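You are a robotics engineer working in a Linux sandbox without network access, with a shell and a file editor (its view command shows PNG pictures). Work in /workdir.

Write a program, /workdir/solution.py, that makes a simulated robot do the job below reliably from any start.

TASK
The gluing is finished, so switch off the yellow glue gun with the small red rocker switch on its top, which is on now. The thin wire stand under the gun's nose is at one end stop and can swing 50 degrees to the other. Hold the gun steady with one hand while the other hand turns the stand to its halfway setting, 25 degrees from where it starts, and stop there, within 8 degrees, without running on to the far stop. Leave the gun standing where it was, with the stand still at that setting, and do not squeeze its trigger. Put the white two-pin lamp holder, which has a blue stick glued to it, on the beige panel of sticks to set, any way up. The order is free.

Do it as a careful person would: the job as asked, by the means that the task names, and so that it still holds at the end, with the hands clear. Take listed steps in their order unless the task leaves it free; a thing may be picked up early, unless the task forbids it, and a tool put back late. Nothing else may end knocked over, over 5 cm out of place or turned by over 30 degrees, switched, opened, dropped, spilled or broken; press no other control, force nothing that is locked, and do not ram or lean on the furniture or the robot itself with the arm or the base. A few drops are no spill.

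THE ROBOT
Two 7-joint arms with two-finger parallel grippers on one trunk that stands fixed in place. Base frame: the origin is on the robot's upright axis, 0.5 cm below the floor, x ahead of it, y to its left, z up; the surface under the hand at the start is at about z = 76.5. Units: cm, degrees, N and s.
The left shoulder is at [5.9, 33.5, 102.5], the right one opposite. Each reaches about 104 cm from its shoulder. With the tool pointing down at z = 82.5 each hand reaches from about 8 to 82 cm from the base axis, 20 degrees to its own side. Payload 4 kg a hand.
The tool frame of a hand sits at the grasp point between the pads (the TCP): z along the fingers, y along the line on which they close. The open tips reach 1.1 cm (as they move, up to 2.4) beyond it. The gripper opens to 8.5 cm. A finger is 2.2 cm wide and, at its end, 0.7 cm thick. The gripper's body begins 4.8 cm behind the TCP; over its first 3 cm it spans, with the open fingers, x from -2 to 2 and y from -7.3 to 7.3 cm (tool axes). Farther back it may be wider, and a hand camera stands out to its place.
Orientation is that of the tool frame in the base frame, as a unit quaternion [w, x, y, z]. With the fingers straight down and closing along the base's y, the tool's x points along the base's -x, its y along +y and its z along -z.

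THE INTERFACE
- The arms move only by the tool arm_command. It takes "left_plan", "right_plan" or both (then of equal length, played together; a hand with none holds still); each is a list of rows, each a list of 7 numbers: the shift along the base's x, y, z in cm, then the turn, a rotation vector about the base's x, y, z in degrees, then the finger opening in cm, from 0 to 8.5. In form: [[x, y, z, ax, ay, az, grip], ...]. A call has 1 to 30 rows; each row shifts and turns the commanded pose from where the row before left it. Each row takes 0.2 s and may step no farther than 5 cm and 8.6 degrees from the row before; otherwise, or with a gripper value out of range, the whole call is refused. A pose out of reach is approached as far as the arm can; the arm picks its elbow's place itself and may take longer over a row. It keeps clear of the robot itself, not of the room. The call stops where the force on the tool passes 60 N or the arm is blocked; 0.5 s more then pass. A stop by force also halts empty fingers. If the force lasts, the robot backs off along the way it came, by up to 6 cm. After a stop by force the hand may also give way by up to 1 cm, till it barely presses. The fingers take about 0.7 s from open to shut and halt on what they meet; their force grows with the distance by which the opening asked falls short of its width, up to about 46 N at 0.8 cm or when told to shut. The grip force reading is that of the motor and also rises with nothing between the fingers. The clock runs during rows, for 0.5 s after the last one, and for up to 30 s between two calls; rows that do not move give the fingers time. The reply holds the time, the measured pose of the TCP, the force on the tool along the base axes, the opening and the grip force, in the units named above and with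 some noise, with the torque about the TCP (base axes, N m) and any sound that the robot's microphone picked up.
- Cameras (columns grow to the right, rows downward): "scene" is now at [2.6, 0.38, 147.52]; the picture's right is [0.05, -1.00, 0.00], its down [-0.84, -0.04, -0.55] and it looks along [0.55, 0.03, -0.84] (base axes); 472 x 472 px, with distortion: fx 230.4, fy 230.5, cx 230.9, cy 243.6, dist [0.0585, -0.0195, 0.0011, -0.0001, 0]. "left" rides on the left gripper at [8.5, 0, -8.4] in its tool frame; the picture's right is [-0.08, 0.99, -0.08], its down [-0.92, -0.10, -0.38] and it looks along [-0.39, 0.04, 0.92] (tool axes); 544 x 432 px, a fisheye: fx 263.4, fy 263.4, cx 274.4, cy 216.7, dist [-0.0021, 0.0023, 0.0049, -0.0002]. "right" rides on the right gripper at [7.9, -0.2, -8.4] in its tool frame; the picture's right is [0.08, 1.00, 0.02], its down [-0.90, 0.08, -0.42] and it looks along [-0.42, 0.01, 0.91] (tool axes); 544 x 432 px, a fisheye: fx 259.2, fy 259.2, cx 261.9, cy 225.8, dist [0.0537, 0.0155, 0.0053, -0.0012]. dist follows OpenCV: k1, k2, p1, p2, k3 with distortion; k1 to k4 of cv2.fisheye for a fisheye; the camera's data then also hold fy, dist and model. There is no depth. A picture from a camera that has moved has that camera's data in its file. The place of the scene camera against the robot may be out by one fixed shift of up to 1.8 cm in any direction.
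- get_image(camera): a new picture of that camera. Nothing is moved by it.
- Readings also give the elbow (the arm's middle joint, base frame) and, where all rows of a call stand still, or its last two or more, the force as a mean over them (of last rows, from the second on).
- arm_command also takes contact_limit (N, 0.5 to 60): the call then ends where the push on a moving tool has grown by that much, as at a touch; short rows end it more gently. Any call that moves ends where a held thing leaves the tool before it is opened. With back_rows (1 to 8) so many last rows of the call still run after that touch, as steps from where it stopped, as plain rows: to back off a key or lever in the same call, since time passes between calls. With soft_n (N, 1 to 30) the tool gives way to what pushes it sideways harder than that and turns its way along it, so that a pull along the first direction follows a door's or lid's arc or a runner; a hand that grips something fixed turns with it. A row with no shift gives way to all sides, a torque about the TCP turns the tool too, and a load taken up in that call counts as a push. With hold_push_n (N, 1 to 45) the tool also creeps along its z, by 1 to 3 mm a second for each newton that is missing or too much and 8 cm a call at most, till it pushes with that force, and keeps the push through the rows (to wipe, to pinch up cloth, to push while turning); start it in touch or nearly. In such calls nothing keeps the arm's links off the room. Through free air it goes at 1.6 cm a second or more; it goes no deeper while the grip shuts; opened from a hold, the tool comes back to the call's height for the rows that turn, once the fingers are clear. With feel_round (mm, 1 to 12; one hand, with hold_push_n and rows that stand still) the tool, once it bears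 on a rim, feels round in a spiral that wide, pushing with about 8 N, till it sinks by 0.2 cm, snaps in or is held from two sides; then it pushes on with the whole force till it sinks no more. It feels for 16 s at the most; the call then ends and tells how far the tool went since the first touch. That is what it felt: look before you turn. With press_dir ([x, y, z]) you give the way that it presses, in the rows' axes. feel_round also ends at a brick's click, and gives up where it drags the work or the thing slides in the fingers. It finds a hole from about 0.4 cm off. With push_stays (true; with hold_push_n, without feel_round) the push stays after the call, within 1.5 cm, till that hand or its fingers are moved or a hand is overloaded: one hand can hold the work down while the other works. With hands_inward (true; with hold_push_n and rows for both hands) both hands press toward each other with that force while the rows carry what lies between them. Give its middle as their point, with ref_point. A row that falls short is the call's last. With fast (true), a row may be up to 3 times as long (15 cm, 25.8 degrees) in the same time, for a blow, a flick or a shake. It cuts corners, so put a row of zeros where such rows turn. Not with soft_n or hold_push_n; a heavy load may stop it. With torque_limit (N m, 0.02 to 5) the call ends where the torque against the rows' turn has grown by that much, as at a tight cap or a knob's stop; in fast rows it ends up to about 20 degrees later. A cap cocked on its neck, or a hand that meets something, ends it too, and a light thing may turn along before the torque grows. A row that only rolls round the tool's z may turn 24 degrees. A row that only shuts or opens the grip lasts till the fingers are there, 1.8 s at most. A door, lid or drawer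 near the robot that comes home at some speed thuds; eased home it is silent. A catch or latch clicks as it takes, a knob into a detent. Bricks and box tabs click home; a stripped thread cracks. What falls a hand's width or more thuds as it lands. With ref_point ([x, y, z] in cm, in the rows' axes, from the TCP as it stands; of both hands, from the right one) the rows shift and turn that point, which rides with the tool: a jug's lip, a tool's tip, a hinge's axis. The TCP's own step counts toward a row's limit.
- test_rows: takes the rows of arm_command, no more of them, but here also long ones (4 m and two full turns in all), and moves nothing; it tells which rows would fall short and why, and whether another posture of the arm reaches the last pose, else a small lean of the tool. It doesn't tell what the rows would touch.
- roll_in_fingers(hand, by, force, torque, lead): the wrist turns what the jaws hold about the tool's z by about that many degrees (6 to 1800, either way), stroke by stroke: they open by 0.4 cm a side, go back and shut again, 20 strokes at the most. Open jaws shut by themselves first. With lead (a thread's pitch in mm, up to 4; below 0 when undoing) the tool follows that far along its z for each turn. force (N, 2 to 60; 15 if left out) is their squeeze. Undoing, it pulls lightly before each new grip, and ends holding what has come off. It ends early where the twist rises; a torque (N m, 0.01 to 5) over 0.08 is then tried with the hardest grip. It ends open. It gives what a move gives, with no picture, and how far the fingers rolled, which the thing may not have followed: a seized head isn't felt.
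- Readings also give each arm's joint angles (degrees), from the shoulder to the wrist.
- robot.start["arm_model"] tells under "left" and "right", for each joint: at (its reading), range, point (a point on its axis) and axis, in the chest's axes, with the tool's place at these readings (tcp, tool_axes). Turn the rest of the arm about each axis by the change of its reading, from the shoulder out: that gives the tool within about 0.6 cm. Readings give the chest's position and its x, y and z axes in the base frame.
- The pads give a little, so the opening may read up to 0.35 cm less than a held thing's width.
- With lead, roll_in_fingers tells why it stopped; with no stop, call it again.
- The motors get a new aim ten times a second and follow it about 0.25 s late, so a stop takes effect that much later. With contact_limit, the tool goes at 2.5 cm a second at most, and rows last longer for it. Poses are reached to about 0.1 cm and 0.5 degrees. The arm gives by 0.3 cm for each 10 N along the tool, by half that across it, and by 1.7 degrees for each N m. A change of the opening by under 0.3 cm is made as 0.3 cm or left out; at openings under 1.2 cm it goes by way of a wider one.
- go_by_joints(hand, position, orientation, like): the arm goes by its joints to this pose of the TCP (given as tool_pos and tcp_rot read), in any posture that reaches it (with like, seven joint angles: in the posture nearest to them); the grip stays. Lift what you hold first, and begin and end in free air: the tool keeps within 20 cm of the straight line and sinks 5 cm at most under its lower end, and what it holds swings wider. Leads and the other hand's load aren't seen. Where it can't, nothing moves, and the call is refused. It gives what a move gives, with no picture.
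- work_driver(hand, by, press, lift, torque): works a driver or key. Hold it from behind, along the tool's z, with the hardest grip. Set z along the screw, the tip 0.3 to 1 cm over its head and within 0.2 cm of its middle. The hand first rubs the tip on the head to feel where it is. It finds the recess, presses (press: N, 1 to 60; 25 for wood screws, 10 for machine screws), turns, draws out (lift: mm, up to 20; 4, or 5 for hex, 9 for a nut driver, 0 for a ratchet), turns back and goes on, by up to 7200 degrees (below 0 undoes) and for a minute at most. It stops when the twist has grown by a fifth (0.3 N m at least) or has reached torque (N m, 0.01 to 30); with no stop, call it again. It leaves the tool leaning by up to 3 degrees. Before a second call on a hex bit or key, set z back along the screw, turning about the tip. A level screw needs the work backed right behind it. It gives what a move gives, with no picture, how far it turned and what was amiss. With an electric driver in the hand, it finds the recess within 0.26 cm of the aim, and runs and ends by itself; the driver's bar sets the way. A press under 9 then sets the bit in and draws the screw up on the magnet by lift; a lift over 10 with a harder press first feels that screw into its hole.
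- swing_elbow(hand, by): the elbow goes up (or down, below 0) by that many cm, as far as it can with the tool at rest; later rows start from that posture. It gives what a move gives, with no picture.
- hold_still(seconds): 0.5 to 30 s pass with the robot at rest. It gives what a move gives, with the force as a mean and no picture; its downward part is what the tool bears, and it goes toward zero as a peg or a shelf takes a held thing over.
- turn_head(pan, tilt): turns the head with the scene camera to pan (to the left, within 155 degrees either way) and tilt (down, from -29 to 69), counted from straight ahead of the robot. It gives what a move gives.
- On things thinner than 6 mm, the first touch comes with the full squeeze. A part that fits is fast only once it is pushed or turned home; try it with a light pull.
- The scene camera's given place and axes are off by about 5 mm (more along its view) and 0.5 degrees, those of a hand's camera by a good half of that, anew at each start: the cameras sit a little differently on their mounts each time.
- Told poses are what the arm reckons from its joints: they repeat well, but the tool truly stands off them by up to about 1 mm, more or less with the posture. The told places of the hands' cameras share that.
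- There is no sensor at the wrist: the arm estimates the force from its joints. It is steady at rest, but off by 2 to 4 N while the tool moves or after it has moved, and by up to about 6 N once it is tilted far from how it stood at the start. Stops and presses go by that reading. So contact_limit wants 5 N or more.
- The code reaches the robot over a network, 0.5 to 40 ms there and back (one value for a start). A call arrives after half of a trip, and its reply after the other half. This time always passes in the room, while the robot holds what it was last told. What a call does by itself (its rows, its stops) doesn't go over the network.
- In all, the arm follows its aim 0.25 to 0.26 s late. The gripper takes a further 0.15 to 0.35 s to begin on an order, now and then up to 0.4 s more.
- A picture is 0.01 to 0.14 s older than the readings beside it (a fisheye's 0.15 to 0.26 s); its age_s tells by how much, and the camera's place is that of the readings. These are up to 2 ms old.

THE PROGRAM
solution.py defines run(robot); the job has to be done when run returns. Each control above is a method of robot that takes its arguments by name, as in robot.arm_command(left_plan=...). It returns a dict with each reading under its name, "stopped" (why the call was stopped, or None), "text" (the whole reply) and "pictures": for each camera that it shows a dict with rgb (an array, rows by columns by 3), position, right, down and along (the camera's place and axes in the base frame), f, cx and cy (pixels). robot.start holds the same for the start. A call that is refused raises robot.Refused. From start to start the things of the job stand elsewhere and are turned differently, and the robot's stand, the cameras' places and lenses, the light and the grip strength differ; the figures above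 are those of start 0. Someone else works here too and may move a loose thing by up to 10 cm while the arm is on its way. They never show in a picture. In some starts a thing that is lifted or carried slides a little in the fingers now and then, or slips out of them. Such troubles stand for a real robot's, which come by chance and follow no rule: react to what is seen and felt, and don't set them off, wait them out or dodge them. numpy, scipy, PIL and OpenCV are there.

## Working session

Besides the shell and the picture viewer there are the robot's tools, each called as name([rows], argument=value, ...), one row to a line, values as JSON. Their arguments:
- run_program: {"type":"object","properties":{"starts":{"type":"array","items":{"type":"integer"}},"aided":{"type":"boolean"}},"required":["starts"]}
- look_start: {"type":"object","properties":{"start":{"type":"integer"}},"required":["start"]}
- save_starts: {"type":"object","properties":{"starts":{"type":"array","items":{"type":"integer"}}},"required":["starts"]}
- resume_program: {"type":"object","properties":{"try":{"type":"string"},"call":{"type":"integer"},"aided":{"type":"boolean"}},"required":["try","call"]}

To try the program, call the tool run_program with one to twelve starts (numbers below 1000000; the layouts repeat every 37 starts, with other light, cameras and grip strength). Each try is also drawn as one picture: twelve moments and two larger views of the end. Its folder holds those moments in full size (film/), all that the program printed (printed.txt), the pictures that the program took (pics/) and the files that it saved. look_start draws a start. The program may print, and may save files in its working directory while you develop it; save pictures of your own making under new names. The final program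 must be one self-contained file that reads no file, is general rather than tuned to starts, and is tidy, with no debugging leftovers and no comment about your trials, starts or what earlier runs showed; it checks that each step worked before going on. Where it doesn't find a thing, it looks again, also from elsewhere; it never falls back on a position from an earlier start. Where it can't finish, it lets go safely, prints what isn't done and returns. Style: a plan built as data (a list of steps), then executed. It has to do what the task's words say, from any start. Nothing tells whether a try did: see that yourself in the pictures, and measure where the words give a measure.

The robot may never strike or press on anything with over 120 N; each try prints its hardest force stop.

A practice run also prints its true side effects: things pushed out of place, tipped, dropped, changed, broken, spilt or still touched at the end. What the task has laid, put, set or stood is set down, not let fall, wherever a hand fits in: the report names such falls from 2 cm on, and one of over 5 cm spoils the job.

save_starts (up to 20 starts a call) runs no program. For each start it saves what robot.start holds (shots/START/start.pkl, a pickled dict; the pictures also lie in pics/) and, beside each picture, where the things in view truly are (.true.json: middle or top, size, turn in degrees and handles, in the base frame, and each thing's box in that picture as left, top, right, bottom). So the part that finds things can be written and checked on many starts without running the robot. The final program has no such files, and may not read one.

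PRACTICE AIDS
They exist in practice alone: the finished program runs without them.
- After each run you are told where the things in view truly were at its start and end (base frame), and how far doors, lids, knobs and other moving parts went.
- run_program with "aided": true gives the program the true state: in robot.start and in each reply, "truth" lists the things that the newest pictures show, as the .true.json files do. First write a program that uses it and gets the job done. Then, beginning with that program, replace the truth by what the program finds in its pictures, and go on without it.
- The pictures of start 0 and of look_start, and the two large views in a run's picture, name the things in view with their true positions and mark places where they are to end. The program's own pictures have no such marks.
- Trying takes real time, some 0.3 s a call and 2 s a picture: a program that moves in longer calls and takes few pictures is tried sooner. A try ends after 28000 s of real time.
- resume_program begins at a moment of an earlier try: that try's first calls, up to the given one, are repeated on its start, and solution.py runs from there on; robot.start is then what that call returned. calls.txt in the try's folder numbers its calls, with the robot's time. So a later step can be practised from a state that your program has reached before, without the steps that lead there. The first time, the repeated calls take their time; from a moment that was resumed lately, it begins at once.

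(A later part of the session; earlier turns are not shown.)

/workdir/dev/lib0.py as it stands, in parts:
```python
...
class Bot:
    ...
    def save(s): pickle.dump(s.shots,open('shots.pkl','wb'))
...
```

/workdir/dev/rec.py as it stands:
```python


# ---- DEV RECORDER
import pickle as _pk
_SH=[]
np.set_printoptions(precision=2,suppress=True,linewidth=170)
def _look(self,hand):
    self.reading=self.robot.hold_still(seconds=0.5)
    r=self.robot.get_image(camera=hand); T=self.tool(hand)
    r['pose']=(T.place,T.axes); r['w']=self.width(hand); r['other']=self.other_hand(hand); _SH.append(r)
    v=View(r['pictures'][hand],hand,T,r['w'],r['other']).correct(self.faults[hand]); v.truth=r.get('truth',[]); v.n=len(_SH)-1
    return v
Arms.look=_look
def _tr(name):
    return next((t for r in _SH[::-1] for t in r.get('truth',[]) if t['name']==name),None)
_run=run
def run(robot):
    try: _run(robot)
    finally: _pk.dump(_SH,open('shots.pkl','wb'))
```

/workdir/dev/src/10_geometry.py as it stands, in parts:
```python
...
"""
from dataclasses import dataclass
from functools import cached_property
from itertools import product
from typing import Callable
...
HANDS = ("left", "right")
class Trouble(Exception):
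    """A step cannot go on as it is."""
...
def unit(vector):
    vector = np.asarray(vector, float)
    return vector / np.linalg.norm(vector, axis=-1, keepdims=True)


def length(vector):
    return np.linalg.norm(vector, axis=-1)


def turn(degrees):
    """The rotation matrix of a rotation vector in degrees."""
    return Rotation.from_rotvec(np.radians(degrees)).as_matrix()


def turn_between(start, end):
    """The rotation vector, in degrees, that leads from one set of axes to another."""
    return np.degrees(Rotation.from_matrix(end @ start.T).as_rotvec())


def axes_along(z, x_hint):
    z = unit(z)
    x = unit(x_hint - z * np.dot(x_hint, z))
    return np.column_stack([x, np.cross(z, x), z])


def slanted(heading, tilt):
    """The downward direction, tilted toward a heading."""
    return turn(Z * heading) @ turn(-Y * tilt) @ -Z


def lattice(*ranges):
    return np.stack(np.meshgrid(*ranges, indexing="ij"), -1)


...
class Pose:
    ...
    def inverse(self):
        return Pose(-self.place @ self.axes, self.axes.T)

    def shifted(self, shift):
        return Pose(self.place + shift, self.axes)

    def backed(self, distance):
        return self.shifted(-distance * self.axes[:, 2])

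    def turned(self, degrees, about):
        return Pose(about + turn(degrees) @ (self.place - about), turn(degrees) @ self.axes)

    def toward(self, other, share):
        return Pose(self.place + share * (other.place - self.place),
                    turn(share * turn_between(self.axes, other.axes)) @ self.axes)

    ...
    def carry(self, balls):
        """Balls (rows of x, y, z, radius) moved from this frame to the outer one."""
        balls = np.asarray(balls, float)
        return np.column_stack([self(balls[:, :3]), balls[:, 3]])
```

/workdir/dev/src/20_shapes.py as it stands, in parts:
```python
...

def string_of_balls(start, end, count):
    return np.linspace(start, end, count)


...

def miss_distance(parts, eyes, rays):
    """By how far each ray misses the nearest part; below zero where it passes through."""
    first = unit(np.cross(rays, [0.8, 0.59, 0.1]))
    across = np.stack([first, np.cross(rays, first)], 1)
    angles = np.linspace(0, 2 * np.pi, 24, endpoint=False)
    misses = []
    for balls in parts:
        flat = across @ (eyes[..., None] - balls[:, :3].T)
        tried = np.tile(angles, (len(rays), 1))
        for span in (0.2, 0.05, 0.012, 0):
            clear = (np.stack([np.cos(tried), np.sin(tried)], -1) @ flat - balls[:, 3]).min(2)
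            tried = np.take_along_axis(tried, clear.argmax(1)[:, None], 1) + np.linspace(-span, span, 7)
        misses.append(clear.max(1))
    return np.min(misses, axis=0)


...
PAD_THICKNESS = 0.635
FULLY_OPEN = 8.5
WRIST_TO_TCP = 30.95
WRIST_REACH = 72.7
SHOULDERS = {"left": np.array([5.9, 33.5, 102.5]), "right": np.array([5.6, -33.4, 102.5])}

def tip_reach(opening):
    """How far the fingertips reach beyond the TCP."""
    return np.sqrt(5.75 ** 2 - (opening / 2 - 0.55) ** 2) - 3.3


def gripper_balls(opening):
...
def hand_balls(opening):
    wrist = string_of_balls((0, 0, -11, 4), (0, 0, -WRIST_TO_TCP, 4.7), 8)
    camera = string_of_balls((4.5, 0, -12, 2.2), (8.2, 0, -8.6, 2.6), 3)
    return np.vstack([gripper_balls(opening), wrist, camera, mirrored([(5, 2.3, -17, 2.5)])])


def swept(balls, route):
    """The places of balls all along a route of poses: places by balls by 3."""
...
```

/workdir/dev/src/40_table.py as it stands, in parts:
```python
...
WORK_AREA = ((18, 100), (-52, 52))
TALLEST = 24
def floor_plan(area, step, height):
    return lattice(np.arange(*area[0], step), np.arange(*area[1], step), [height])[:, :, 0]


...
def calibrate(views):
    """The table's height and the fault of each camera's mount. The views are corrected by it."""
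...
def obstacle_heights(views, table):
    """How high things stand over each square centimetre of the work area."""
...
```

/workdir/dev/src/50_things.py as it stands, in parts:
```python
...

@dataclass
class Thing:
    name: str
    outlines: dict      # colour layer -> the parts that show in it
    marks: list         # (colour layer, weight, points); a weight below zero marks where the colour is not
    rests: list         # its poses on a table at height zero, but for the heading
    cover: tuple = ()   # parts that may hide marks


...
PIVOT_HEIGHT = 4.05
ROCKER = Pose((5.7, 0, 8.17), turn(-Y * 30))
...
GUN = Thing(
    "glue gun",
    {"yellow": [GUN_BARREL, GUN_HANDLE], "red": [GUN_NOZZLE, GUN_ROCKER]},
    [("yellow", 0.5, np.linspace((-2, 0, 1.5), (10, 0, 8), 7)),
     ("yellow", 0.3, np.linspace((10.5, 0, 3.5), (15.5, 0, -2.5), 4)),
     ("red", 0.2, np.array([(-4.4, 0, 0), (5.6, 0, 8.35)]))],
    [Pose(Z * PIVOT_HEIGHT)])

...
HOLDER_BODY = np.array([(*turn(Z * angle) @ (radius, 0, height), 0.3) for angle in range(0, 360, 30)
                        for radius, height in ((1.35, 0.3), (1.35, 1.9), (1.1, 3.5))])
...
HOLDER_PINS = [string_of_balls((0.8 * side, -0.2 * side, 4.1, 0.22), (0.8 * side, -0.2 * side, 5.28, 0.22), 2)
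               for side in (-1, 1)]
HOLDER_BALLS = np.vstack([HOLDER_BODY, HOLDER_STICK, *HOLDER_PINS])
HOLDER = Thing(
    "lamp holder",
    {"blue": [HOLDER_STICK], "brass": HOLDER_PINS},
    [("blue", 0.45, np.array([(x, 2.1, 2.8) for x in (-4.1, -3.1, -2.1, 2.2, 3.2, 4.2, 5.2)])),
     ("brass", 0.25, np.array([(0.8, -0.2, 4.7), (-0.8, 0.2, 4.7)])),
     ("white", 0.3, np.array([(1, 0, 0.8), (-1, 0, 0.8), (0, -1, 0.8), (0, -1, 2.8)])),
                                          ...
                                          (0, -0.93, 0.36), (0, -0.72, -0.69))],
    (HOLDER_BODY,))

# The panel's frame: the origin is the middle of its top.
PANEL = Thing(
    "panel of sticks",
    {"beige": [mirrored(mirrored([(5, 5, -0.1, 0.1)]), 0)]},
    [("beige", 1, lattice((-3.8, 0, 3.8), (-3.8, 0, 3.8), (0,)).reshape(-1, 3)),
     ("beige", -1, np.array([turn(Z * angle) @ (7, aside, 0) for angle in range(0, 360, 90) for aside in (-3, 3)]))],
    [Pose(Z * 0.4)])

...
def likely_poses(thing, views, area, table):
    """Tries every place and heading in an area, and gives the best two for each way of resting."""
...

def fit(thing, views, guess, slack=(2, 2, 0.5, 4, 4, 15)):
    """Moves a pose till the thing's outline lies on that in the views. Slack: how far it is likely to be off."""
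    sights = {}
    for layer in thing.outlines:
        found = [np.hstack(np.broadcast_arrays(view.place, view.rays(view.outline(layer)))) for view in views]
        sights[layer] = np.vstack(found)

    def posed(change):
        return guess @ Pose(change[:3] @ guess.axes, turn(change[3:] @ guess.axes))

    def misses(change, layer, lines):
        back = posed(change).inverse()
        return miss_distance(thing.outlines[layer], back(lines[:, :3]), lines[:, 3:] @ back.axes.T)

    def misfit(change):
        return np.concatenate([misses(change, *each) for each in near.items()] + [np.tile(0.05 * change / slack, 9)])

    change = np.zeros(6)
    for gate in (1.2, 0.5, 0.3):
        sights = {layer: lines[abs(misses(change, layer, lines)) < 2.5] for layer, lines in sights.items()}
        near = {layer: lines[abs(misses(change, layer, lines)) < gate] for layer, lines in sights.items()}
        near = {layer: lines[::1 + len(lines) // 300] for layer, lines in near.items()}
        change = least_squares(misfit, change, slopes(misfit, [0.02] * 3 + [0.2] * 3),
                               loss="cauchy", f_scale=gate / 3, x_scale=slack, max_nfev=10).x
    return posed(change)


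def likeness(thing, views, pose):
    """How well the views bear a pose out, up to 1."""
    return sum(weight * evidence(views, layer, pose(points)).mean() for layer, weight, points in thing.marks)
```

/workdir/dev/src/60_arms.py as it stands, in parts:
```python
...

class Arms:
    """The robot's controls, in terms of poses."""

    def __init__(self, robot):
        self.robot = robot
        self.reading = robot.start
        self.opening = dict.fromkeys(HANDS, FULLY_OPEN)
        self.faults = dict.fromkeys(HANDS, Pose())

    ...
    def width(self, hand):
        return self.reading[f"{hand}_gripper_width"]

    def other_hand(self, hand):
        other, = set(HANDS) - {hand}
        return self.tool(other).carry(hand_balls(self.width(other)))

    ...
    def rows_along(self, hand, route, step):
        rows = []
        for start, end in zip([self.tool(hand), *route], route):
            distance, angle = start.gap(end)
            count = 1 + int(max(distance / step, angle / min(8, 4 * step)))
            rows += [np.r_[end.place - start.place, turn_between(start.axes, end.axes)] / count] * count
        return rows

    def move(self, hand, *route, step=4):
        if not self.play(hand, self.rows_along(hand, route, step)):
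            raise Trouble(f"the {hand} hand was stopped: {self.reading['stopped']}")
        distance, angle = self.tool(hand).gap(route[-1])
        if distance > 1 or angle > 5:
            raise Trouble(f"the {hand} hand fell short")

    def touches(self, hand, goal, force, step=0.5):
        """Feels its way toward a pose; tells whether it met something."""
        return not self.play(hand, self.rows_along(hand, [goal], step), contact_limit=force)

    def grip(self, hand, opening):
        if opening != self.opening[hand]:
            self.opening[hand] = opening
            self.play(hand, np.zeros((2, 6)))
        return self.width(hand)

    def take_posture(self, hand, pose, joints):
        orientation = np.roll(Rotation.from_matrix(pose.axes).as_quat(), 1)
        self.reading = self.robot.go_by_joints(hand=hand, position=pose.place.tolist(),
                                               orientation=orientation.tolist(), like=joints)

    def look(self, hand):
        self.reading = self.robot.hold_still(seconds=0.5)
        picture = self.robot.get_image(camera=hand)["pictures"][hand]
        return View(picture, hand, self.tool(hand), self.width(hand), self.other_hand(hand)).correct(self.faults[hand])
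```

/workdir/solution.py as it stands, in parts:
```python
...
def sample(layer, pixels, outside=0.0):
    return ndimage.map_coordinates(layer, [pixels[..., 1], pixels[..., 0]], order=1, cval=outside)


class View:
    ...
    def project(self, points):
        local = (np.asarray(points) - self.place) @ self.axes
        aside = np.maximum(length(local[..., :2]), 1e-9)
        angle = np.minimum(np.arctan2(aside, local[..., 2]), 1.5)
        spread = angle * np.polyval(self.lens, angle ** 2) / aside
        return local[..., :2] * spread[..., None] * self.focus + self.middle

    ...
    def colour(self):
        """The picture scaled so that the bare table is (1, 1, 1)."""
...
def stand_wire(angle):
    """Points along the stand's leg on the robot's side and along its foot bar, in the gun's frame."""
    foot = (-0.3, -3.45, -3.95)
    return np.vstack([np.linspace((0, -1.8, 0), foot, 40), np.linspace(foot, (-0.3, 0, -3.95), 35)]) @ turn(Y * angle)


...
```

```bash
cd /workdir/dev && python3 - <<'E'
p='src/20_shapes.py'; s=open(p).read()
s=s.replace("WRIST_REACH = 72.7\n","WRIST_REACH = (28, 72.7)\n")
open(p,'w').write(s)
p='src/60_arms.py'; s=open(p).read()
s=s.replace('''    def move(self, hand''','''    def reaches(self, hand, route):
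        rows = [[*map(float, row_between(start, end)), FULLY_OPEN] for start, end in zip([self.tool(hand), *route], route)]
        return "fall short" not in self.robot.test_rows(**{f"{hand}_plan": rows})["text"]

    def move(self, hand''').replace("[np.r_[end.place - start.place, turn_between(start.axes, end.axes)] / count]","[row_between(start, end) / count]").replace('''class Arms:''','''def row_between(start, end):
    return np.r_[end.place - start.place, turn_between(start.axes, end.axes)]


class Arms:''')
open(p,'w').write(s)
p='src/50_things.py'; s=open(p).read()
s=s.replace("@dataclass\nclass Thing","@dataclass(eq=False)\nclass Thing")
s=s.replace("    cover: tuple = ()   # parts that may hide marks\n","    bulk: np.ndarray    # balls that fill it, for keeping clear\n")
s=s.replace("    [Pose(Z * PIVOT_HEIGHT)])","""    [Pose(Z * PIVOT_HEIGHT)],
    np.vstack([string_of_balls(*each) for each in (
        ((-5.2, 0, -0.6, 0.4), (-2.5, 0, 1.2, 1.3), 4), ((-1.5, 0, 2.3, 1.3), (9.5, 0, 8.3, 1.5), 10),
        ((0, 0, 1.2, 1.5), (10, 0, 7.2, 1.5), 9), ((9.5, 0, 4.5, 1.7), (16, 0, -2.5, 1.7), 8),
        ((11, 0, 8.8, 0.6), (14.5, 0, 10.7, 0.6), 5), ((6, 0, 2.3, 1), (9.2, 0, -1.1, 0.8), 4))]))""")
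s=s.replace("    (HOLDER_BODY,))","    np.vstack([HOLDER_BODY, *HOLDER_PINS, STICK_BULK]))")
s=s.replace("HOLDER = Thing(","STICK_BULK = np.vstack([string_of_balls((-4.3, y, 2.8, 0.3), (5.4, y, 2.8, 0.3), 14) for y in (1.8, 2.4)])\nHOLDER = Thing(")
s=s.replace("    [Pose(Z * 0.4)])","    [Pose(Z * PANEL_THICKNESS)],\n    NO_BALLS)").replace("PANEL = Thing(","PANEL_THICKNESS = 0.4\nPANEL = Thing(")
s=s.replace("def fit(thing, views, guess, slack=(2, 2, 0.5, 4, 4, 15)):","def fit(thing, views, guess, slack=(0.5, 0.5, 0.5, 4, 4, 4)):")
s+='''
def sightings(thing, views, area, table):
    """Where a thing may be in an area: (likeness, pose), the likeliest first."""
    poses = [fit(thing, views, guess, (1, 1, 0.15, 2, 2, 10)) for guess in likely_poses(thing, views, area, table)]
    return sorted(((likeness(thing, views, pose), pose) for pose in poses), key=lambda each: -each[0])

'''
open(p,'w').write(s)
p='src/20_shapes.py'; s=open(p).read()
s=s.replace("def string_of_balls","NO_BALLS = np.zeros((0, 4))\n\n\ndef string_of_balls",1)
s=s.replace("def miss_distance",'''def gaps(places, radii, balls):
    """How far balls at some places are from the nearest of other balls."""
    apart = cdist(places.reshape(-1, 3), balls[:, :3]) - balls[:, 3]
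    return apart.min(1, initial=99).reshape(places.shape[:-1]) - radii


def miss_distance''',1)
open(p,'w').write(s)
E
cat > src/70_bench.py <<'E'
# ------------------------------------------------------------------------------ moving among the things

SURE = 0.84                 # the likeness from which a thing counts as found
OVER_EVERYTHING = 31        # a height of the TCP that clears all that stands on the table
LOOKING = axes_along(slanted(-20, 35), X)
STANCES = [(-12, 11, 16), (-13, -8, 16), (-7, 1, 11)]


def in_reach(hand, pose):
    return WRIST_REACH[0] < length(pose.backed(WRIST_TO_TCP).place - SHOULDERS[hand]) < WRIST_REACH[1]


class Bench:
    """The arms, what is known of the table, and how far the work has come."""

    def __init__(self, robot):
        self.arms = Arms(robot)
        self.table = None
        self.heights = None
        self.distances = None
        self.overview = []
        self.poses = {}
        self.way_out = dict.fromkeys(HANDS, ())
        self.attempt = 0
        self.holder_in_hand = None
        self.gun_in_hand = None
        self.gun_at_rest = None
        self.stand = 0
        self.switched_off = False

    def note(self, thing, pose):
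        """Keeps a thing's pose; from now on its own shape stands for it, not its blur in the map."""
        self.poses[thing] = pose
        shadow = pose.carry(thing.bulk) * [1, 1, 0, 1]
        top = np.max(pose(thing.bulk[:, :3])[:, 2] - self.table, initial=0)
        blur = gaps(floor_plan(WORK_AREA, 1, 0), 0, shadow) < 1.5 + 0.45 * top
        self.heights[blur & (self.heights < 1.5 * top + 3)] = 0
        self.distances = distance_to_obstacles(self.heights)

    def crowding(self, hand, route, opening, load=NO_BALLS):
        """For the places along a route: 0 with ample room, 1 or more where the hand would touch something."""
        balls = np.vstack([hand_balls(opening), load])
        places, radii = swept(balls, route), balls[:, 3]
        wrists = swept(np.array([(0, 0, -WRIST_TO_TCP, 0)]), route)
        forearm = wrists + np.array([[7], [14], [21]]) * (unit(SHOULDERS[hand] - wrists) + 0.15 * Z)
        places, radii = np.hstack([places, forearm]), np.r_[radii, [4.5] * 3]
        corner = (WORK_AREA[0][0], WORK_AREA[1][0], self.table)
        mapped = ndimage.map_coordinates(self.distances, np.moveaxis(places - corner, -1, 0), order=1, cval=99)
        known = np.vstack([NO_BALLS, *(pose.carry(thing.bulk) for thing, pose in self.poses.items())])
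        shares = [(mapped - radii) / 3,
                  (gaps(places, radii, self.arms.other_hand(hand)[::2]) - 1.5) / 3,
                  gaps(places, radii, known) / (0.4 + 0.5 * radii),
                  (places[..., 2] - radii - self.table) / 0.5]
        return np.maximum(0, 1 - np.min(shares, axis=(0, 2))) ** 2

    def choose(self, hand, options, opening, load=NO_BALLS):
        """The best of some options (dislike, route): in reach, with room, and liked."""
        options = [option for option in options if all(in_reach(hand, pose) for pose in option[1][1:])]
        allowed = max(1, 1.1 * self.crowding(hand, [self.arms.tool(hand)], opening, load).max())
        queue = [(dislike, False, number) for number, (dislike, _) in enumerate(options)]
        heapq.heapify(queue)
        while queue:
            dislike, weighed, number = heapq.heappop(queue)
            route = options[number][1]
            if not weighed:
                crowding = self.crowding(hand, route, opening, load)
                if crowding.max() < allowed:
                    heapq.heappush(queue, (dislike + 10 * (crowding.max() + crowding.mean()), True, number))
            elif self.arms.reaches(hand, route):
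                return route
        raise Trouble(f"the {hand} hand has no free way within its reach")

    def travel(self, hand, goal):
        """Goes to a pose, over whatever is in between."""
        start = self.arms.tool(hand)

        def raised(pose, height):
            pose = pose.shifted(Z * max(0, self.table + height - pose.place[2]))
            drawn_in = (pose.shifted(unit(SHOULDERS[hand] - pose.place) * [by, by, 0]) for by in range(25))
            return next((each for each in drawn_in if in_reach(hand, each)), pose)

        options = [(0, [start, goal])] + [(height / 40, [start, raised(start, height), raised(goal, height), goal])
                                          for height in (14, 20, 25, OVER_EVERYTHING)]
        self.arms.move(hand, *self.choose(hand, options, self.arms.opening[hand])[1:])

    def withdraw(self, hand):
        route, self.way_out[hand] = self.way_out[hand], ()
        if route:
            self.arms.move(hand, *route, step=1.5)

    def look_at(self, target, stances=STANCES):
        """Views of a place by the left hand's camera."""
        views = []
        for stance in stances:
            poses = [(length(shift) / 8, Pose(target + stance + shift, LOOKING))
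                     for shift in product(range(-24, 13, 3), (-5, 0, 5), range(0, 19, 3))]
            pose, = self.choose("left", [(dislike, [pose]) for dislike, pose in poses if in_reach("left", pose)],
                                self.arms.opening["left"])
            self.travel("left", pose)
            views.append(self.arms.look("left"))
        return views

    def seen_near(self, thing, views, place):
        """Looks for a thing round a place and notes it; tells whether it is there."""
        score, pose = sightings(thing, views, [(middle - 13, middle + 13) for middle in place[:2]], self.table)[0]
        if score >= SURE:
            self.note(thing, pose)
        return score >= SURE

    def find(self, thing):
        """Looks closely at the likeliest places in the overview, one after the other."""
        tried = []
        for _, guess in sightings(thing, self.overview, WORK_AREA, self.table):
            if len(tried) < 3 and all(length(guess.place - place) > 9 for place in tried):
                tried.append(guess.place)
                if self.seen_near(thing, self.look_at(guess(thing.bulk[:, :3].mean(0))), guess.place):
                    return
        raise Trouble(f"the {thing.name} is not to be seen")

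    def confirm(self, thing, view):
        if likeness(thing, [view], self.poses[thing]) < 0.7:
            raise Trouble(f"the {thing.name} is no longer where it was")


E
cat >> src/40_table.py <<'E'

def distance_to_obstacles(heights):
    """For each cubic centimetre over the work area, how far the nearest thing is that does not lie flat."""
    standing = np.where(heights > 2, heights, -1)
    return ndimage.distance_transform_edt(np.arange(TALLEST + 12) > standing[..., None])


E
sed -i 's/^from dataclasses import dataclass/import heapq\nfrom dataclasses import dataclass/' src/10_geometry.py
cat > src/80_steps.py <<'E'
# ----------------------------------------------------------------------------------------- the steps

def overlooking(hand, x, y, z, heading, tilt):
    return Pose((x, y, z), axes_along(slanted(heading, tilt), X if hand == "left" else -Y))


# Where each hand looks over the table from. It waits at the last of these.
LOOKOUTS = {"right": [overlooking("right", *each) for each in (
                (38, -16, 112, 55, 30), (70, -18, 110, 65, 25), (55, -42, 112, 65, 35))],
            "left": [overlooking("left", *each) for each in (
                (34, 20, 112, -10, 28), (46, 0, 112, -15, 25), (68, 2, 110, -20, 28), (72, 24, 110, -20, 25),
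                (50, 38, 112, -25, 30))]}
POSTURES = {"left": [0, 20, 0, 80, 0, 60, 0], "right": [0, 20, 0, 80, 0, 60, -90]}


def raise_hands(bench):
    for hand in HANDS:
        tool = bench.arms.tool(hand)
        bench.arms.move(hand, Pose([*tool.place[:2], 114], tool.axes))
    for hand, lookouts in LOOKOUTS.items():
        bench.arms.take_posture(hand, lookouts[-1], POSTURES[hand])


def look_over_table(bench):
    aside = turn(Z * 110 * bench.attempt) @ X * 3 * min(bench.attempt, 1)
    bench.overview = []
    for hand, lookouts in LOOKOUTS.items():
        bench.arms.grip(hand, FULLY_OPEN)
        for lookout in lookouts:
            bench.arms.move(hand, lookout.shifted(aside))
            bench.overview.append(bench.arms.look(hand))
    if bench.table is None:
        bench.table, bench.arms.faults = calibrate(bench.overview)
    bench.poses = {}
    bench.heights = obstacle_heights(bench.overview, bench.table)
    bench.distances = distance_to_obstacles(bench.heights)
    for thing in (GUN, PANEL):
        score, pose = sightings(thing, bench.overview, WORK_AREA, bench.table)[0]
        if score > 0.7:
            bench.note(thing, pose)


def clear_hands(bench):
    for hand in HANDS:
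        bench.withdraw(hand)
        bench.travel(hand, LOOKOUTS[hand][-1])


# The lamp holder

CARRYING_HEIGHT = 3.5
HOLDER_MIDDLE = (0.3, 0.5, 2.3)


def find_holder(bench):
    if PANEL not in bench.poses:
        raise Trouble(f"the {PANEL.name} is not to be seen")
    bench.find(HOLDER)


def holder_grasps(holder):
    """Ways to take the holder from above, across its round body and clear of its stick."""
    axis = holder.axes[:, 2]
    upright = axis[2] > 0.9
    across = holder.axes[:, 0] if upright else unit(np.cross(axis, Z))
    spot = holder((0, -0.3, 1.9) if upright else (0, 0, 0.9))
    slants = [(0, 0), *product(range(0, 360, 30), (6, 12, 18, 24, 32))]
    for (heading, tilt), side, depth in product(slants, (-1, 1), (1.3, 1.6, 1.9)):
        down = slanted(heading, tilt)
        grasp = Pose(spot, axes_along(down, np.cross(side * across, down))).backed(depth)
        fingers = grasp.carry(gripper_balls(3.3))
        if gaps(fingers[:, :3], fingers[:, 3], holder.carry(STICK_BULK)).min() > 0.1:
            twist = 1 - grasp.axes[:, 0] @ unit([1, -0.5, 0])
            yield tilt / 12 + twist + 1.5 * depth, [grasp.backed(8), grasp.backed(8), grasp]


def pick_up_holder(bench):
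    arms, holder = bench.arms, bench.poses[HOLDER]
    above, *_, grasp = bench.choose("left", holder_grasps(holder), 5.5)
    arms.grip("left", 5.5)
    bench.travel("left", above)
    bench.confirm(HOLDER, arms.look("left"))
    bench.way_out["left"] = [above]
    if arms.touches("left", grasp, 10):
        raise Trouble("the fingers met something on the way down")
    bench.confirm(HOLDER, arms.look("left"))
    arms.grip("left", 3.9)
    if not 2.3 < arms.grip("left", 0) < 4:
        raise Trouble("the lamp holder is not between the fingers")
    bench.holder_in_hand = arms.tool("left").inverse() @ bench.poses.pop(HOLDER)
    arms.move("left", grasp.shifted(Z * CARRYING_HEIGHT), step=1)
    check_holder_held(bench)


def check_holder_held(bench):
    if bench.arms.width("left") < 1.5:
        raise Trouble("the lamp holder has slipped out")


def ways_to_panel(start, middle, goal):
    """Routes that bring a point that rides with the tool over a goal: straight, round things or over them."""
    for twist in (0, 30, -30, 60, -60, 90, -90):
        end = start.turned(Z * twist, middle).shifted((goal - middle) * [1, 1, 0])
        aside = np.cross(Z, unit(end.place - start.place))
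        for share, detour, rise in product((0.15, 0.35, 0.6, 0.85), range(-28, 29, 4), (0, 3, 11, 25)):
            corner = start.toward(end, share).shifted(aside * detour)
            route = [start, *(pose.shifted(Z * rise) for pose in (start.shifted(-X * rise / 4), corner, end)), end]
            yield abs(twist) / 150 + abs(detour) / 25 + rise / 4, route


def carry_holder(bench):
    arms = bench.arms
    for _ in range(4):
        start, panel = arms.tool("left"), bench.poses[PANEL]
        middle = (start @ bench.holder_in_hand)(HOLDER_MIDDLE)
        if length((panel.place - middle)[:2]) < 1:
            return
        load = bench.holder_in_hand.carry(HOLDER.bulk)
        arms.move("left", *bench.choose("left", ways_to_panel(start, middle, panel.place), 3.3, load)[1:], step=2.5)
        check_holder_held(bench)
        if not bench.seen_near(PANEL, [arms.look(hand) for hand in HANDS], panel.place):
            raise Trouble(f"the {PANEL.name} is no longer where it was")
    raise Trouble("the lamp holder does not get over the panel")


def set_down_holder(bench):
    arms = bench.arms
    check_holder_held(bench)
    tool = arms.tool("left")
    balls = (tool @ bench.holder_in_hand).carry(HOLDER_BALLS)
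    height = np.min(balls[:, 2] - balls[:, 3]) - bench.table
    arms.touches("left", tool.shifted(-Z * (height + 0.2)), 6, step=0.25)
    check_holder_held(bench)
    release_holder(bench)


def release_holder(bench):
    arms = bench.arms
    arms.grip("left", arms.width("left") + 0.6)
    arms.grip("left", 5.5)
    bench.holder_in_hand = None
    bench.way_out["left"] = [arms.tool("left").backed(9)]
    bench.withdraw("left")


def check_holder(bench):
    place = bench.poses[PANEL].place
    views = bench.look_at(place + Z * 2.5)
    if not all(bench.seen_near(thing, views, place) for thing in (PANEL, HOLDER)):
        raise Trouble("the lamp holder is not to be seen on the panel")
    if abs((bench.poses[PANEL].inverse() @ bench.poses[HOLDER])(HOLDER_MIDDLE)[:2]).max() > 3:
        raise Trouble("the lamp holder does not lie well on the panel")


# The glue gun

HANDLE_SPOT = np.array([13.5, 0, 0])
HANDLE_DIRECTION = unit([0.68, 0, -0.74])
BUTT = np.array([15, 0, -PIVOT_HEIGHT])
HALFWAY = 25


def find_gun(bench):
    bench.find(GUN)


def handle_grasps(gun):
    """Ways to take the handle from behind, with the fingertips short of the trigger."""
    for tilt, lean in product((38, 32, 44), np.arange(0, 30, 1.5)):
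        square = Pose(HANDLE_SPOT, axes_along(slanted(180, tilt), X)).backed(0.7)
        grasp = gun @ square.turned(HANDLE_DIRECTION * lean, HANDLE_SPOT)
        behind = gun @ square.turned(HANDLE_DIRECTION * (lean + 5), HANDLE_SPOT).backed(10)
        yield abs(tilt - 38) / 4 + lean / 3, [behind, behind, grasp]


def hold_gun(bench):
    arms = bench.arms
    behind, *_, grasp = bench.choose("right", handle_grasps(bench.poses[GUN]), 6.5)
    arms.grip("right", 6.5)
    bench.travel("right", behind)
    bench.confirm(GUN, arms.look("left"))
    bench.way_out["right"] = [behind]
    if arms.touches("right", grasp, 12):
        raise Trouble("the fingers met something on the way to the handle")
    bench.confirm(GUN, arms.look("left"))
    arms.grip("right", 3.8)
    if not 2.4 < arms.grip("right", 0) < 3.7:
        raise Trouble("the handle is not between the fingers")
    arms.grip("left", 0)
    if not bench.seen_near(GUN, bench.look_at(bench.poses[GUN]((4, 0, 4))), bench.poses[GUN].place):
        raise Trouble("the glue gun is not to be seen in the hand")
    bench.gun_at_rest = bench.poses[GUN]
    bench.gun_in_hand = arms.tool("right").inverse() @ bench.gun_at_rest


def tip_gun(bench, height):
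    """Tips the gun about the butt of its handle till the stand's pivot is that much higher than at rest."""
    gun = bench.gun_at_rest @ Pose().turned(Y * np.degrees(height / BUTT[0]), BUTT)
    bench.arms.move("right", gun @ bench.gun_in_hand.inverse(), step=0.12)
    bench.poses[GUN] = gun


def measure_gun(bench):
    """A view by the left hand from where it is, with the gun's pose brought up to date."""
    view = bench.arms.look("left")
    bench.poses[GUN] = fit(GUN, [view], bench.poses[GUN], (0.2, 0.2, 0.1, 1, 1, 1))
    return view


def check_gun_held(bench):
    if bench.arms.width("right") < 2.2:
        raise Trouble("the glue gun has slipped out")


def fingertip_at(axes, tip_point, place):
    """The pose that brings a point of the shut fingers' end face to a place."""
    return Pose(place - axes @ (*tip_point, tip_reach(0)), axes)


def rocker_glow(view, gun):
    """How bright the rocker is against the barrel in front of it; it is lit while on."""
    spots = lattice((-0.3, 0, -2, 2), (-0.15, 0, 0.15), (0.2,))[:, :, 0]
    red = sample(view.colour[..., 0], view.project((gun @ ROCKER)(spots)))
    return np.median(red[:2]) / np.median(red[2:])


def switch_off(bench):
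    if bench.switched_off:
        return
    arms = bench.arms

    def over_rocker(axes, height):
        return fingertip_at(axes, (-1.1, 0), (bench.poses[GUN] @ ROCKER)((-0.88, -0.15, height)))

    leans = {lean: (bench.poses[GUN] @ ROCKER).axes @ axes_along(slanted(90, lean), Y) for lean in range(5, 46, 5)}
    above, _ = bench.choose("left", [(abs(lean - 30) / 15, [over_rocker(axes, 4), over_rocker(axes, 1.2)])
                                     for lean, axes in leans.items() if in_reach("left", over_rocker(axes, 4))], 0)
    bench.travel("left", above)
    bench.way_out["left"] = [above]
    lit = rocker_glow(measure_gun(bench), bench.poses[GUN])
    for force, depth in ((10, 0), (18, 0.4), (30, 0.9)):
        check_gun_held(bench)
        arms.move("left", over_rocker(above.axes, 1.2), step=1.5)
        arms.touches("left", over_rocker(above.axes, -depth), force, step=0.12)
        clicked = "click" in arms.reading["text"]
        arms.move("left", above, step=1.5)
        if clicked or rocker_glow(measure_gun(bench), bench.poses[GUN]) < 0.88 * lit:
            bench.switched_off = True
            return
    raise Trouble("the rocker does not tip over")


def touching_shift(tool, angle, way):
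    """How far along the gun the shut fingers, going that way, meet the stand when it is at an angle."""
    shifts = way * np.arange(-5, 5, 0.02)
    wire = tool.inverse()(stand_wire(angle) - shifts[:, None, None] * X)
    inside = (abs(wire[..., :2]) < (1.2, PAD_THICKNESS + 0.2)).all(2) & (wire[..., 2] < tip_reach(0) + 0.1)
    return shifts[inside.any(1).argmax()]


def stand_approaches(gun, angle, way):
    """Ways to set the shut fingers beside the stand's leg and sweep it to halfway."""
    for heading, tilt in product(range(30, 101, 10), (20, 26, 32, 38, 44)):
        tool = fingertip_at(axes_along(slanted(heading, tilt), Z), (0, way * PAD_THICKNESS), (0, -2.75, -3.15))
        ready = gun @ tool.shifted(X * (touching_shift(tool, angle, way) - 1.1 * way))
        end = gun @ tool.shifted(X * touching_shift(tool, HALFWAY, way))
        yield abs(heading - 75 + 15 * way) / 30 + abs(tilt - 38) / 12, [ready.backed(7), ready.backed(7), ready, end]


def read_stand(bench):
    angle = stand_angle(measure_gun(bench), bench.poses[GUN])
    if angle is None:
        raise Trouble("the wire stand is not to be seen")
    bench.stand = angle
    return angle


def sweep_stand(bench, way):
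    """Pushes the stand toward halfway in shrinking strokes, with a look after each."""
    arms = bench.arms
    above, *_, ready, _ = bench.choose("left", stand_approaches(bench.poses[GUN], bench.stand, way), 0)
    bench.travel("left", above)
    tool = bench.poses[GUN].inverse() @ ready
    measure_gun(bench)
    ready = bench.poses[GUN] @ tool
    bench.way_out["left"] = [above]
    if arms.touches("left", ready, 10):
        raise Trouble("the fingers met something beside the stand")
    bench.way_out["left"] = [ready, above]
    angle, lag = read_stand(bench), 0
    for _ in range(8):
        if way * (HALFWAY - angle) < 1.5:
            break
        check_gun_held(bench)
        stroke = touching_shift(tool, HALFWAY if abs(HALFWAY - angle) < 8 else angle + 0.6 * (HALFWAY - angle), way)
        arms.touches("left", bench.poses[GUN] @ tool.shifted(X * (stroke + lag)), 20, step=0.2)
        arms.move("left", ready, step=1)
        angle = read_stand(bench)
        lag += np.clip(stroke - touching_shift(tool, angle, way), -0.4, 0.4)
    bench.withdraw("left")


def turn_stand(bench):
    tip_gun(bench, 0.6)  # the stand's foot sticks while it bears the nose
    for _ in range(3):
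        sweep_stand(bench, 1 if bench.stand < HALFWAY else -1)
        if abs(bench.stand - HALFWAY) <= 3.5:
            return
    raise Trouble(f"the stand stays at {bench.stand:.0f} degrees")


def stand_height(angle):
    return -stand_wire(angle)[-1, 2]


def release_gun(bench):
    tip_gun(bench, bench.table + stand_height(bench.stand) + 0.1 - bench.gun_at_rest.place[2])
    bench.arms.grip("right", 3.6)
    bench.arms.grip("right", 6.5)
    bench.gun_in_hand = None
    bench.withdraw("right")


def check_gun(bench):
    views = bench.look_at(bench.poses[GUN]((2, 0, 4)))
    if not bench.seen_near(GUN, views, bench.poses[GUN].place):
        raise Trouble("the glue gun is not to be seen standing")
    angles = [angle for view in views if (angle := stand_angle(view, bench.poses[GUN])) is not None]
    bench.stand = np.median(angles or bench.stand)
    if abs(bench.stand - HALFWAY) > 6:
        raise Trouble(f"the stand has gone to {bench.stand:.0f} degrees")


def let_go(bench):
    """Sets down whatever is held and takes the hands away."""
    if bench.holder_in_hand:
        (set_down_holder if bench.arms.width("left") > 1.5 else release_holder)(bench)
    elif bench.arms.width("left") > 0.5:
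        bench.arms.grip("left", max(5.5, bench.arms.opening["left"]))
    bench.withdraw("left")
    if bench.gun_in_hand:
        release_gun(bench)
    bench.arms.grip("right", max(6.5, bench.arms.opening["right"]))
    if bench.distances is not None:
        clear_hands(bench)


E
cat > src/90_plan.py <<'E'
# ------------------------------------------------------------------------------------------ the plan

@dataclass
class Step:
    name: str
    action: Callable
    attempts: int = 0   # above zero: the work starts over from this step after trouble, that often at most


PLAN = [
    Step("raise the hands", raise_hands, attempts=2),

    Step("look for the lamp holder and the panel", look_over_table, attempts=7),
    Step("look closely at the lamp holder", find_holder),
    Step("pick up the lamp holder", pick_up_holder),
    Step("carry the lamp holder over the panel", carry_holder),
    Step("set the lamp holder down on the panel", set_down_holder),
    Step("check that the lamp holder lies on the panel", check_holder),

    Step("look for the glue gun", look_over_table, attempts=4),
    Step("look closely at the glue gun", find_gun),
    Step("hold the glue gun by its handle", hold_gun),
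    Step("switch the glue gun off", switch_off),
    Step("turn the stand halfway", turn_stand),
    Step("let go of the glue gun", release_gun),
    Step("check that the gun stands with its stand halfway", check_gun),

    Step("take the hands away", clear_hands, attempts=2),
]


def stages(plan):
    starts = [number for number, step in enumerate(plan) if step.attempts]
    return [plan[start:end] for start, end in zip(starts, starts[1:] + [None])]


def run(robot):
    bench = Bench(robot)

    def succeeds(step):
        try:
            step.action(bench)
        except (Trouble, robot.Refused) as trouble:
            print(f"Could not {step.name}: {trouble}.")
            return False
        return True

    undone = []
    for stage in stages(PLAN):
        for bench.attempt in range(stage[0].attempts):
            left_over = list(dropwhile(succeeds, stage))
            succeeds(Step("let go safely", let_go))
            if not left_over:
                break
        undone += left_over
    print("Not done: " + "; ".join(step.name for step in undone) + "." if undone else "All done.")
E
sed -i 's/^from itertools import product/from itertools import dropwhile, product/' src/10_geometry.py
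python3 - <<'E'
p='/workdir/dev/rec.py'; s=open(p).read()
s=s.replace("_run=run\n","""import time as _time
_LOG=open('log.txt','w')
def _log(*a): print(*a,file=_LOG,flush=True)
def _wrap(step):
    f=step.action
    def g(b):
        t=_time.process_time(); _log('==',step.name,'t',b.arms.reading['t'],'shot',len(_SH),'call',_N[0])
        try: f(b)
        except Exception as e: _log('!!',repr(e)); raise
        finally: _log('   cpu %.1f'%(_time.process_time()-t),'w',b.arms.width('left'),b.arms.width('right'))
        if f.__name__=='look_over_table': np.save('heights%d.npy'%len(_SH),b.heights); _log('   table',b.table)
    step.action=g
for _s in PLAN: _wrap(_s)
_sight=sightings
def sightings(thing,views,area,table):
    r=_sight(thing,views,area,table); _log('   sight',thing.name,np.array([s for s,p in r[:4]]),r[0][1].place,'up',r[0][1].axes[2]); return r
_sa=stand_angle
def stand_angle(v,g):
    a=_sa(v,g); t=_tr('wire stand'); _log('   stand',a,t and (t['now'],t['pivot'],t['axis']),g.place,-g.axes[:,1]); return a
_gl=rocker_glow
def rocker_glow(v,g):
    a=_gl(v,g); _log('   glow',a); return a
_cf=Bench.confirm
def _confirm(s,thing,view): _log('   confirm',likeness(thing,[view],s.poses[thing])); _cf(s,thing,view)
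Bench.confirm=_confirm
_ch=Bench.choose
def _choose(s,hand,options,opening,load=NO_BALLS):
    import sys
    options=list(options); r=_ch(s,hand,options,opening,load); who=sys._getframe(1).f_code.co_name
    d=next(d for d,q in options if q is r); c=s.crowding(hand,r,opening,load).max(); z=r[-1].axes[:,2]
    if who not in('travel','look_at') or c>.1: _log('   choose',who,'dislike %.2f crowd %.2f'%(d,c),r[-1].place,'hd %.0f tilt %.0f'%(np.degrees(np.arctan2(z[1],z[0])),np.degrees(np.arccos(-z[2]))),'top %.1f'%(max(p.place[2] for p in r)-s.table))
    return r
Bench.choose=_choose
_N=[0]
class _Spy:
    def __init__(s,r): s._r=r; s.start=r.start; s.Refused=r.Refused
    def __getattr__(s,n):
        def f(**k):
            r=getattr(s._r,n)(**k); _N[0]+=1
            heard=[l for l in r['text'].split('\\n') if 'heard' in l]
            if r.get('stopped') or heard or 'fall short' in r['text']: _log('   call',_N[0],n,r.get('stopped'),heard,r['text'][:110] if n=='test_rows' else (r.get('left_contact_force'),r.get('right_contact_force')))
            return r
        return f
_run=run
""").replace("try: _run(robot)","try: _run(_Spy(robot))")
open(p,'w').write(s)
E
cat src/*.py rec.py > ../solution.py; python3 -m py_compile ../solution.py
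```

```text
(no output)
```

run_program(starts=[7], aided=true)

```text
start 7: the program ran to its end; ended at 599 s after 532 calls; force stops 0; side effects: none; picture: runs/012_start7/film.png
truly, at the start (base frame, cm): glue gun middle [83.4, -13.0, 80.0], turned 77.0 degrees; wire stand middle [84.9, -6.6, 77.4], turned to 0.0 degrees (shut 0.0, open 50.0); lamp holder middle [78.1, 11.3, 78.9], turned 170.0 degrees; stick panel middle [45.4, -11.2, 76.4], turned 107.0 degrees; bead jar lid middle [60.6, 10.0, 85.1], turned 30.0 degrees; stick lamp shade middle [54.0, 28.1, 80.6], turned -138.0 degrees; bead jar middle [60.6, 10.0, 80.8], turned 30.0 degrees; lid middle [64.4, -6.7, 97.2], turned 45.0 degrees; popsicle stick middle [60.3, 3.5, 76.3], turned -161.0 degrees; water bottle middle [64.6, -6.4, 86.9], turned 45.0 degrees; popsicle stick middle [62.4, -1.6, 76.3], turned 152.0 degrees; popsicle stick middle [51.8, -18.8, 76.3], turned 20.0 degrees; square-ended popsicle stick middle [78.5, 12.9, 79.0], turned 4.0 degrees; hot glue stick middle [58.1, -28.8, 77.1], turned -96.0 degrees; wooden peg middle [47.5, -42.2, 76.7], turned -80.0 degrees; hot glue stick middle [59.7, -29.1, 77.1], turned -94.0 degrees
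truly, at the end (base frame, cm): glue gun switch middle [83.8, -11.0, 87.5], turned to 10.0 degrees (shut -10.0, open 10.0); glue gun middle [83.4, -12.5, 79.2], turned 76.0 degrees; wire stand middle [84.4, -8.5, 77.0], turned to 50.0 degrees (shut 0.0, open 50.0); lamp holder middle [78.1, 11.3, 78.9], turned 170.0 degrees; stick panel middle [45.4, -11.2, 76.4], turned 107.0 degrees; stick lamp shade middle [54.0, 28.1, 80.6], turned -138.0 degrees; wooden peg middle [57.4, -42.5, 76.7], turned -64.0 degrees; brown peg jaw middle [58.0, -41.9, 76.7], turned to -0.0 degrees (shut 0.0, open 19.0); beige peg jaw middle [48.3, -41.8, 76.7], turned to -0.0 degrees (shut 0.0, open 19.0); wooden peg middle [47.5, -42.2, 76.7], turned -80.0 degrees; hot glue stick middle [58.1, -28.8, 77.1], turned -96.0 degrees; hot glue stick middle [59.7, -29.1, 77.1], turned -94.0 degrees; hot glue stick middle [61.4, -29.5, 77.1], turned -96.0 degrees; hot glue stick middle [63.1, -29.2, 77.1], turned -94.0 degrees; refill tray middle [60.6, -29.2, 77.0], turned -95.0 degrees; popsicle stick middle [64.1, 43.3, 76.3], turned -85.0 degrees
truly, parts that move: wire stand turns from 0 (shut) to 50 (open) degrees: 0 at the start, 0 to 50 on the way, 50 at the end; beige peg jaw turns from 0 (shut) to 19 (open) degrees: -0 at the start, -0 to -0 on the way, -0 at the end; brown peg jaw turns from 0 (shut) to 19 (open) degrees: -0 at the start, -0 to -0 on the way, -0 at the end; glue gun switch turns from -10 (shut) to 10 (open) degrees: 10 at the start, 10 to 10 on the way, 10 at the end; glue gun trigger turns from 0 (shut) to 20 (open) degrees: -0 at the start, -0 to -0 on the way, -0 at the end; first table socket switch turns from -10 (shut) to 10 (open) degrees: -10 at the start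, -10 to -10 on the way, -10 at the end; second table socket switch turns from -10 (shut) to 10 (open) degrees: -10 at the start, -10 to -10 on the way, -10 at the end; third table socket switch turns from -10 (shut) to 10 (open) degrees: -10 at the start, -10 to -10 on the way, -10 at the end
Could not pick up the lamp holder: the lamp holder is no longer where it was.
Could not pick up the lamp holder: the lamp holder is no longer where it was.
Could not look for the lamp holder and the panel: the right hand fell short.
Could not let go safely: the right hand has no free way within its reach.
Could not look for the lamp holder and the panel: the right hand fell short.
Could not let go safely: the right hand has no free way within its reach.
Could not pick up the lamp holder: the lamp holder is no longer where it was.
Could not pick up the lamp holder: the lamp holder is no longer where it was.
Could not let go safely: the right hand has no free way within its reach.
Could not look for the lamp holder and the panel: the right hand fell short.
Could not let go safely: the right hand has no free way within its reach.
Could not check that the gun stands with its stand halfway: the stand has gone to 48 degrees.
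Could not hold the glue gun by its handle: the glue gun is not to be seen in the hand.
Could not look for the glue gun: the right hand fell short.
Could not let go safely: the right hand has no free way within its reach.
Could not look for the glue gun: the right hand fell short.
Could not take the hands away: the right hand has no free way within its reach.
Could not let go safely: the right hand has no free way within its reach.
Could not take the hands away: the right hand has no free way within its reach.
Could not let go safely: the right hand has no free way within its reach.
Not done: look for the lamp holder and the panel; look closely at the lamp holder; pick up the lamp holder; carry the lamp holder over the panel; set the lamp holder down on the panel; check that the lamp holder lies on the panel; look for the glue gun; look closely at the glue gun; hold the glue gun by its handle; switch the glue gun off; turn the stand halfway; let go of the glue gun; check that the gun stands with its stand halfway; take the hands away.
```

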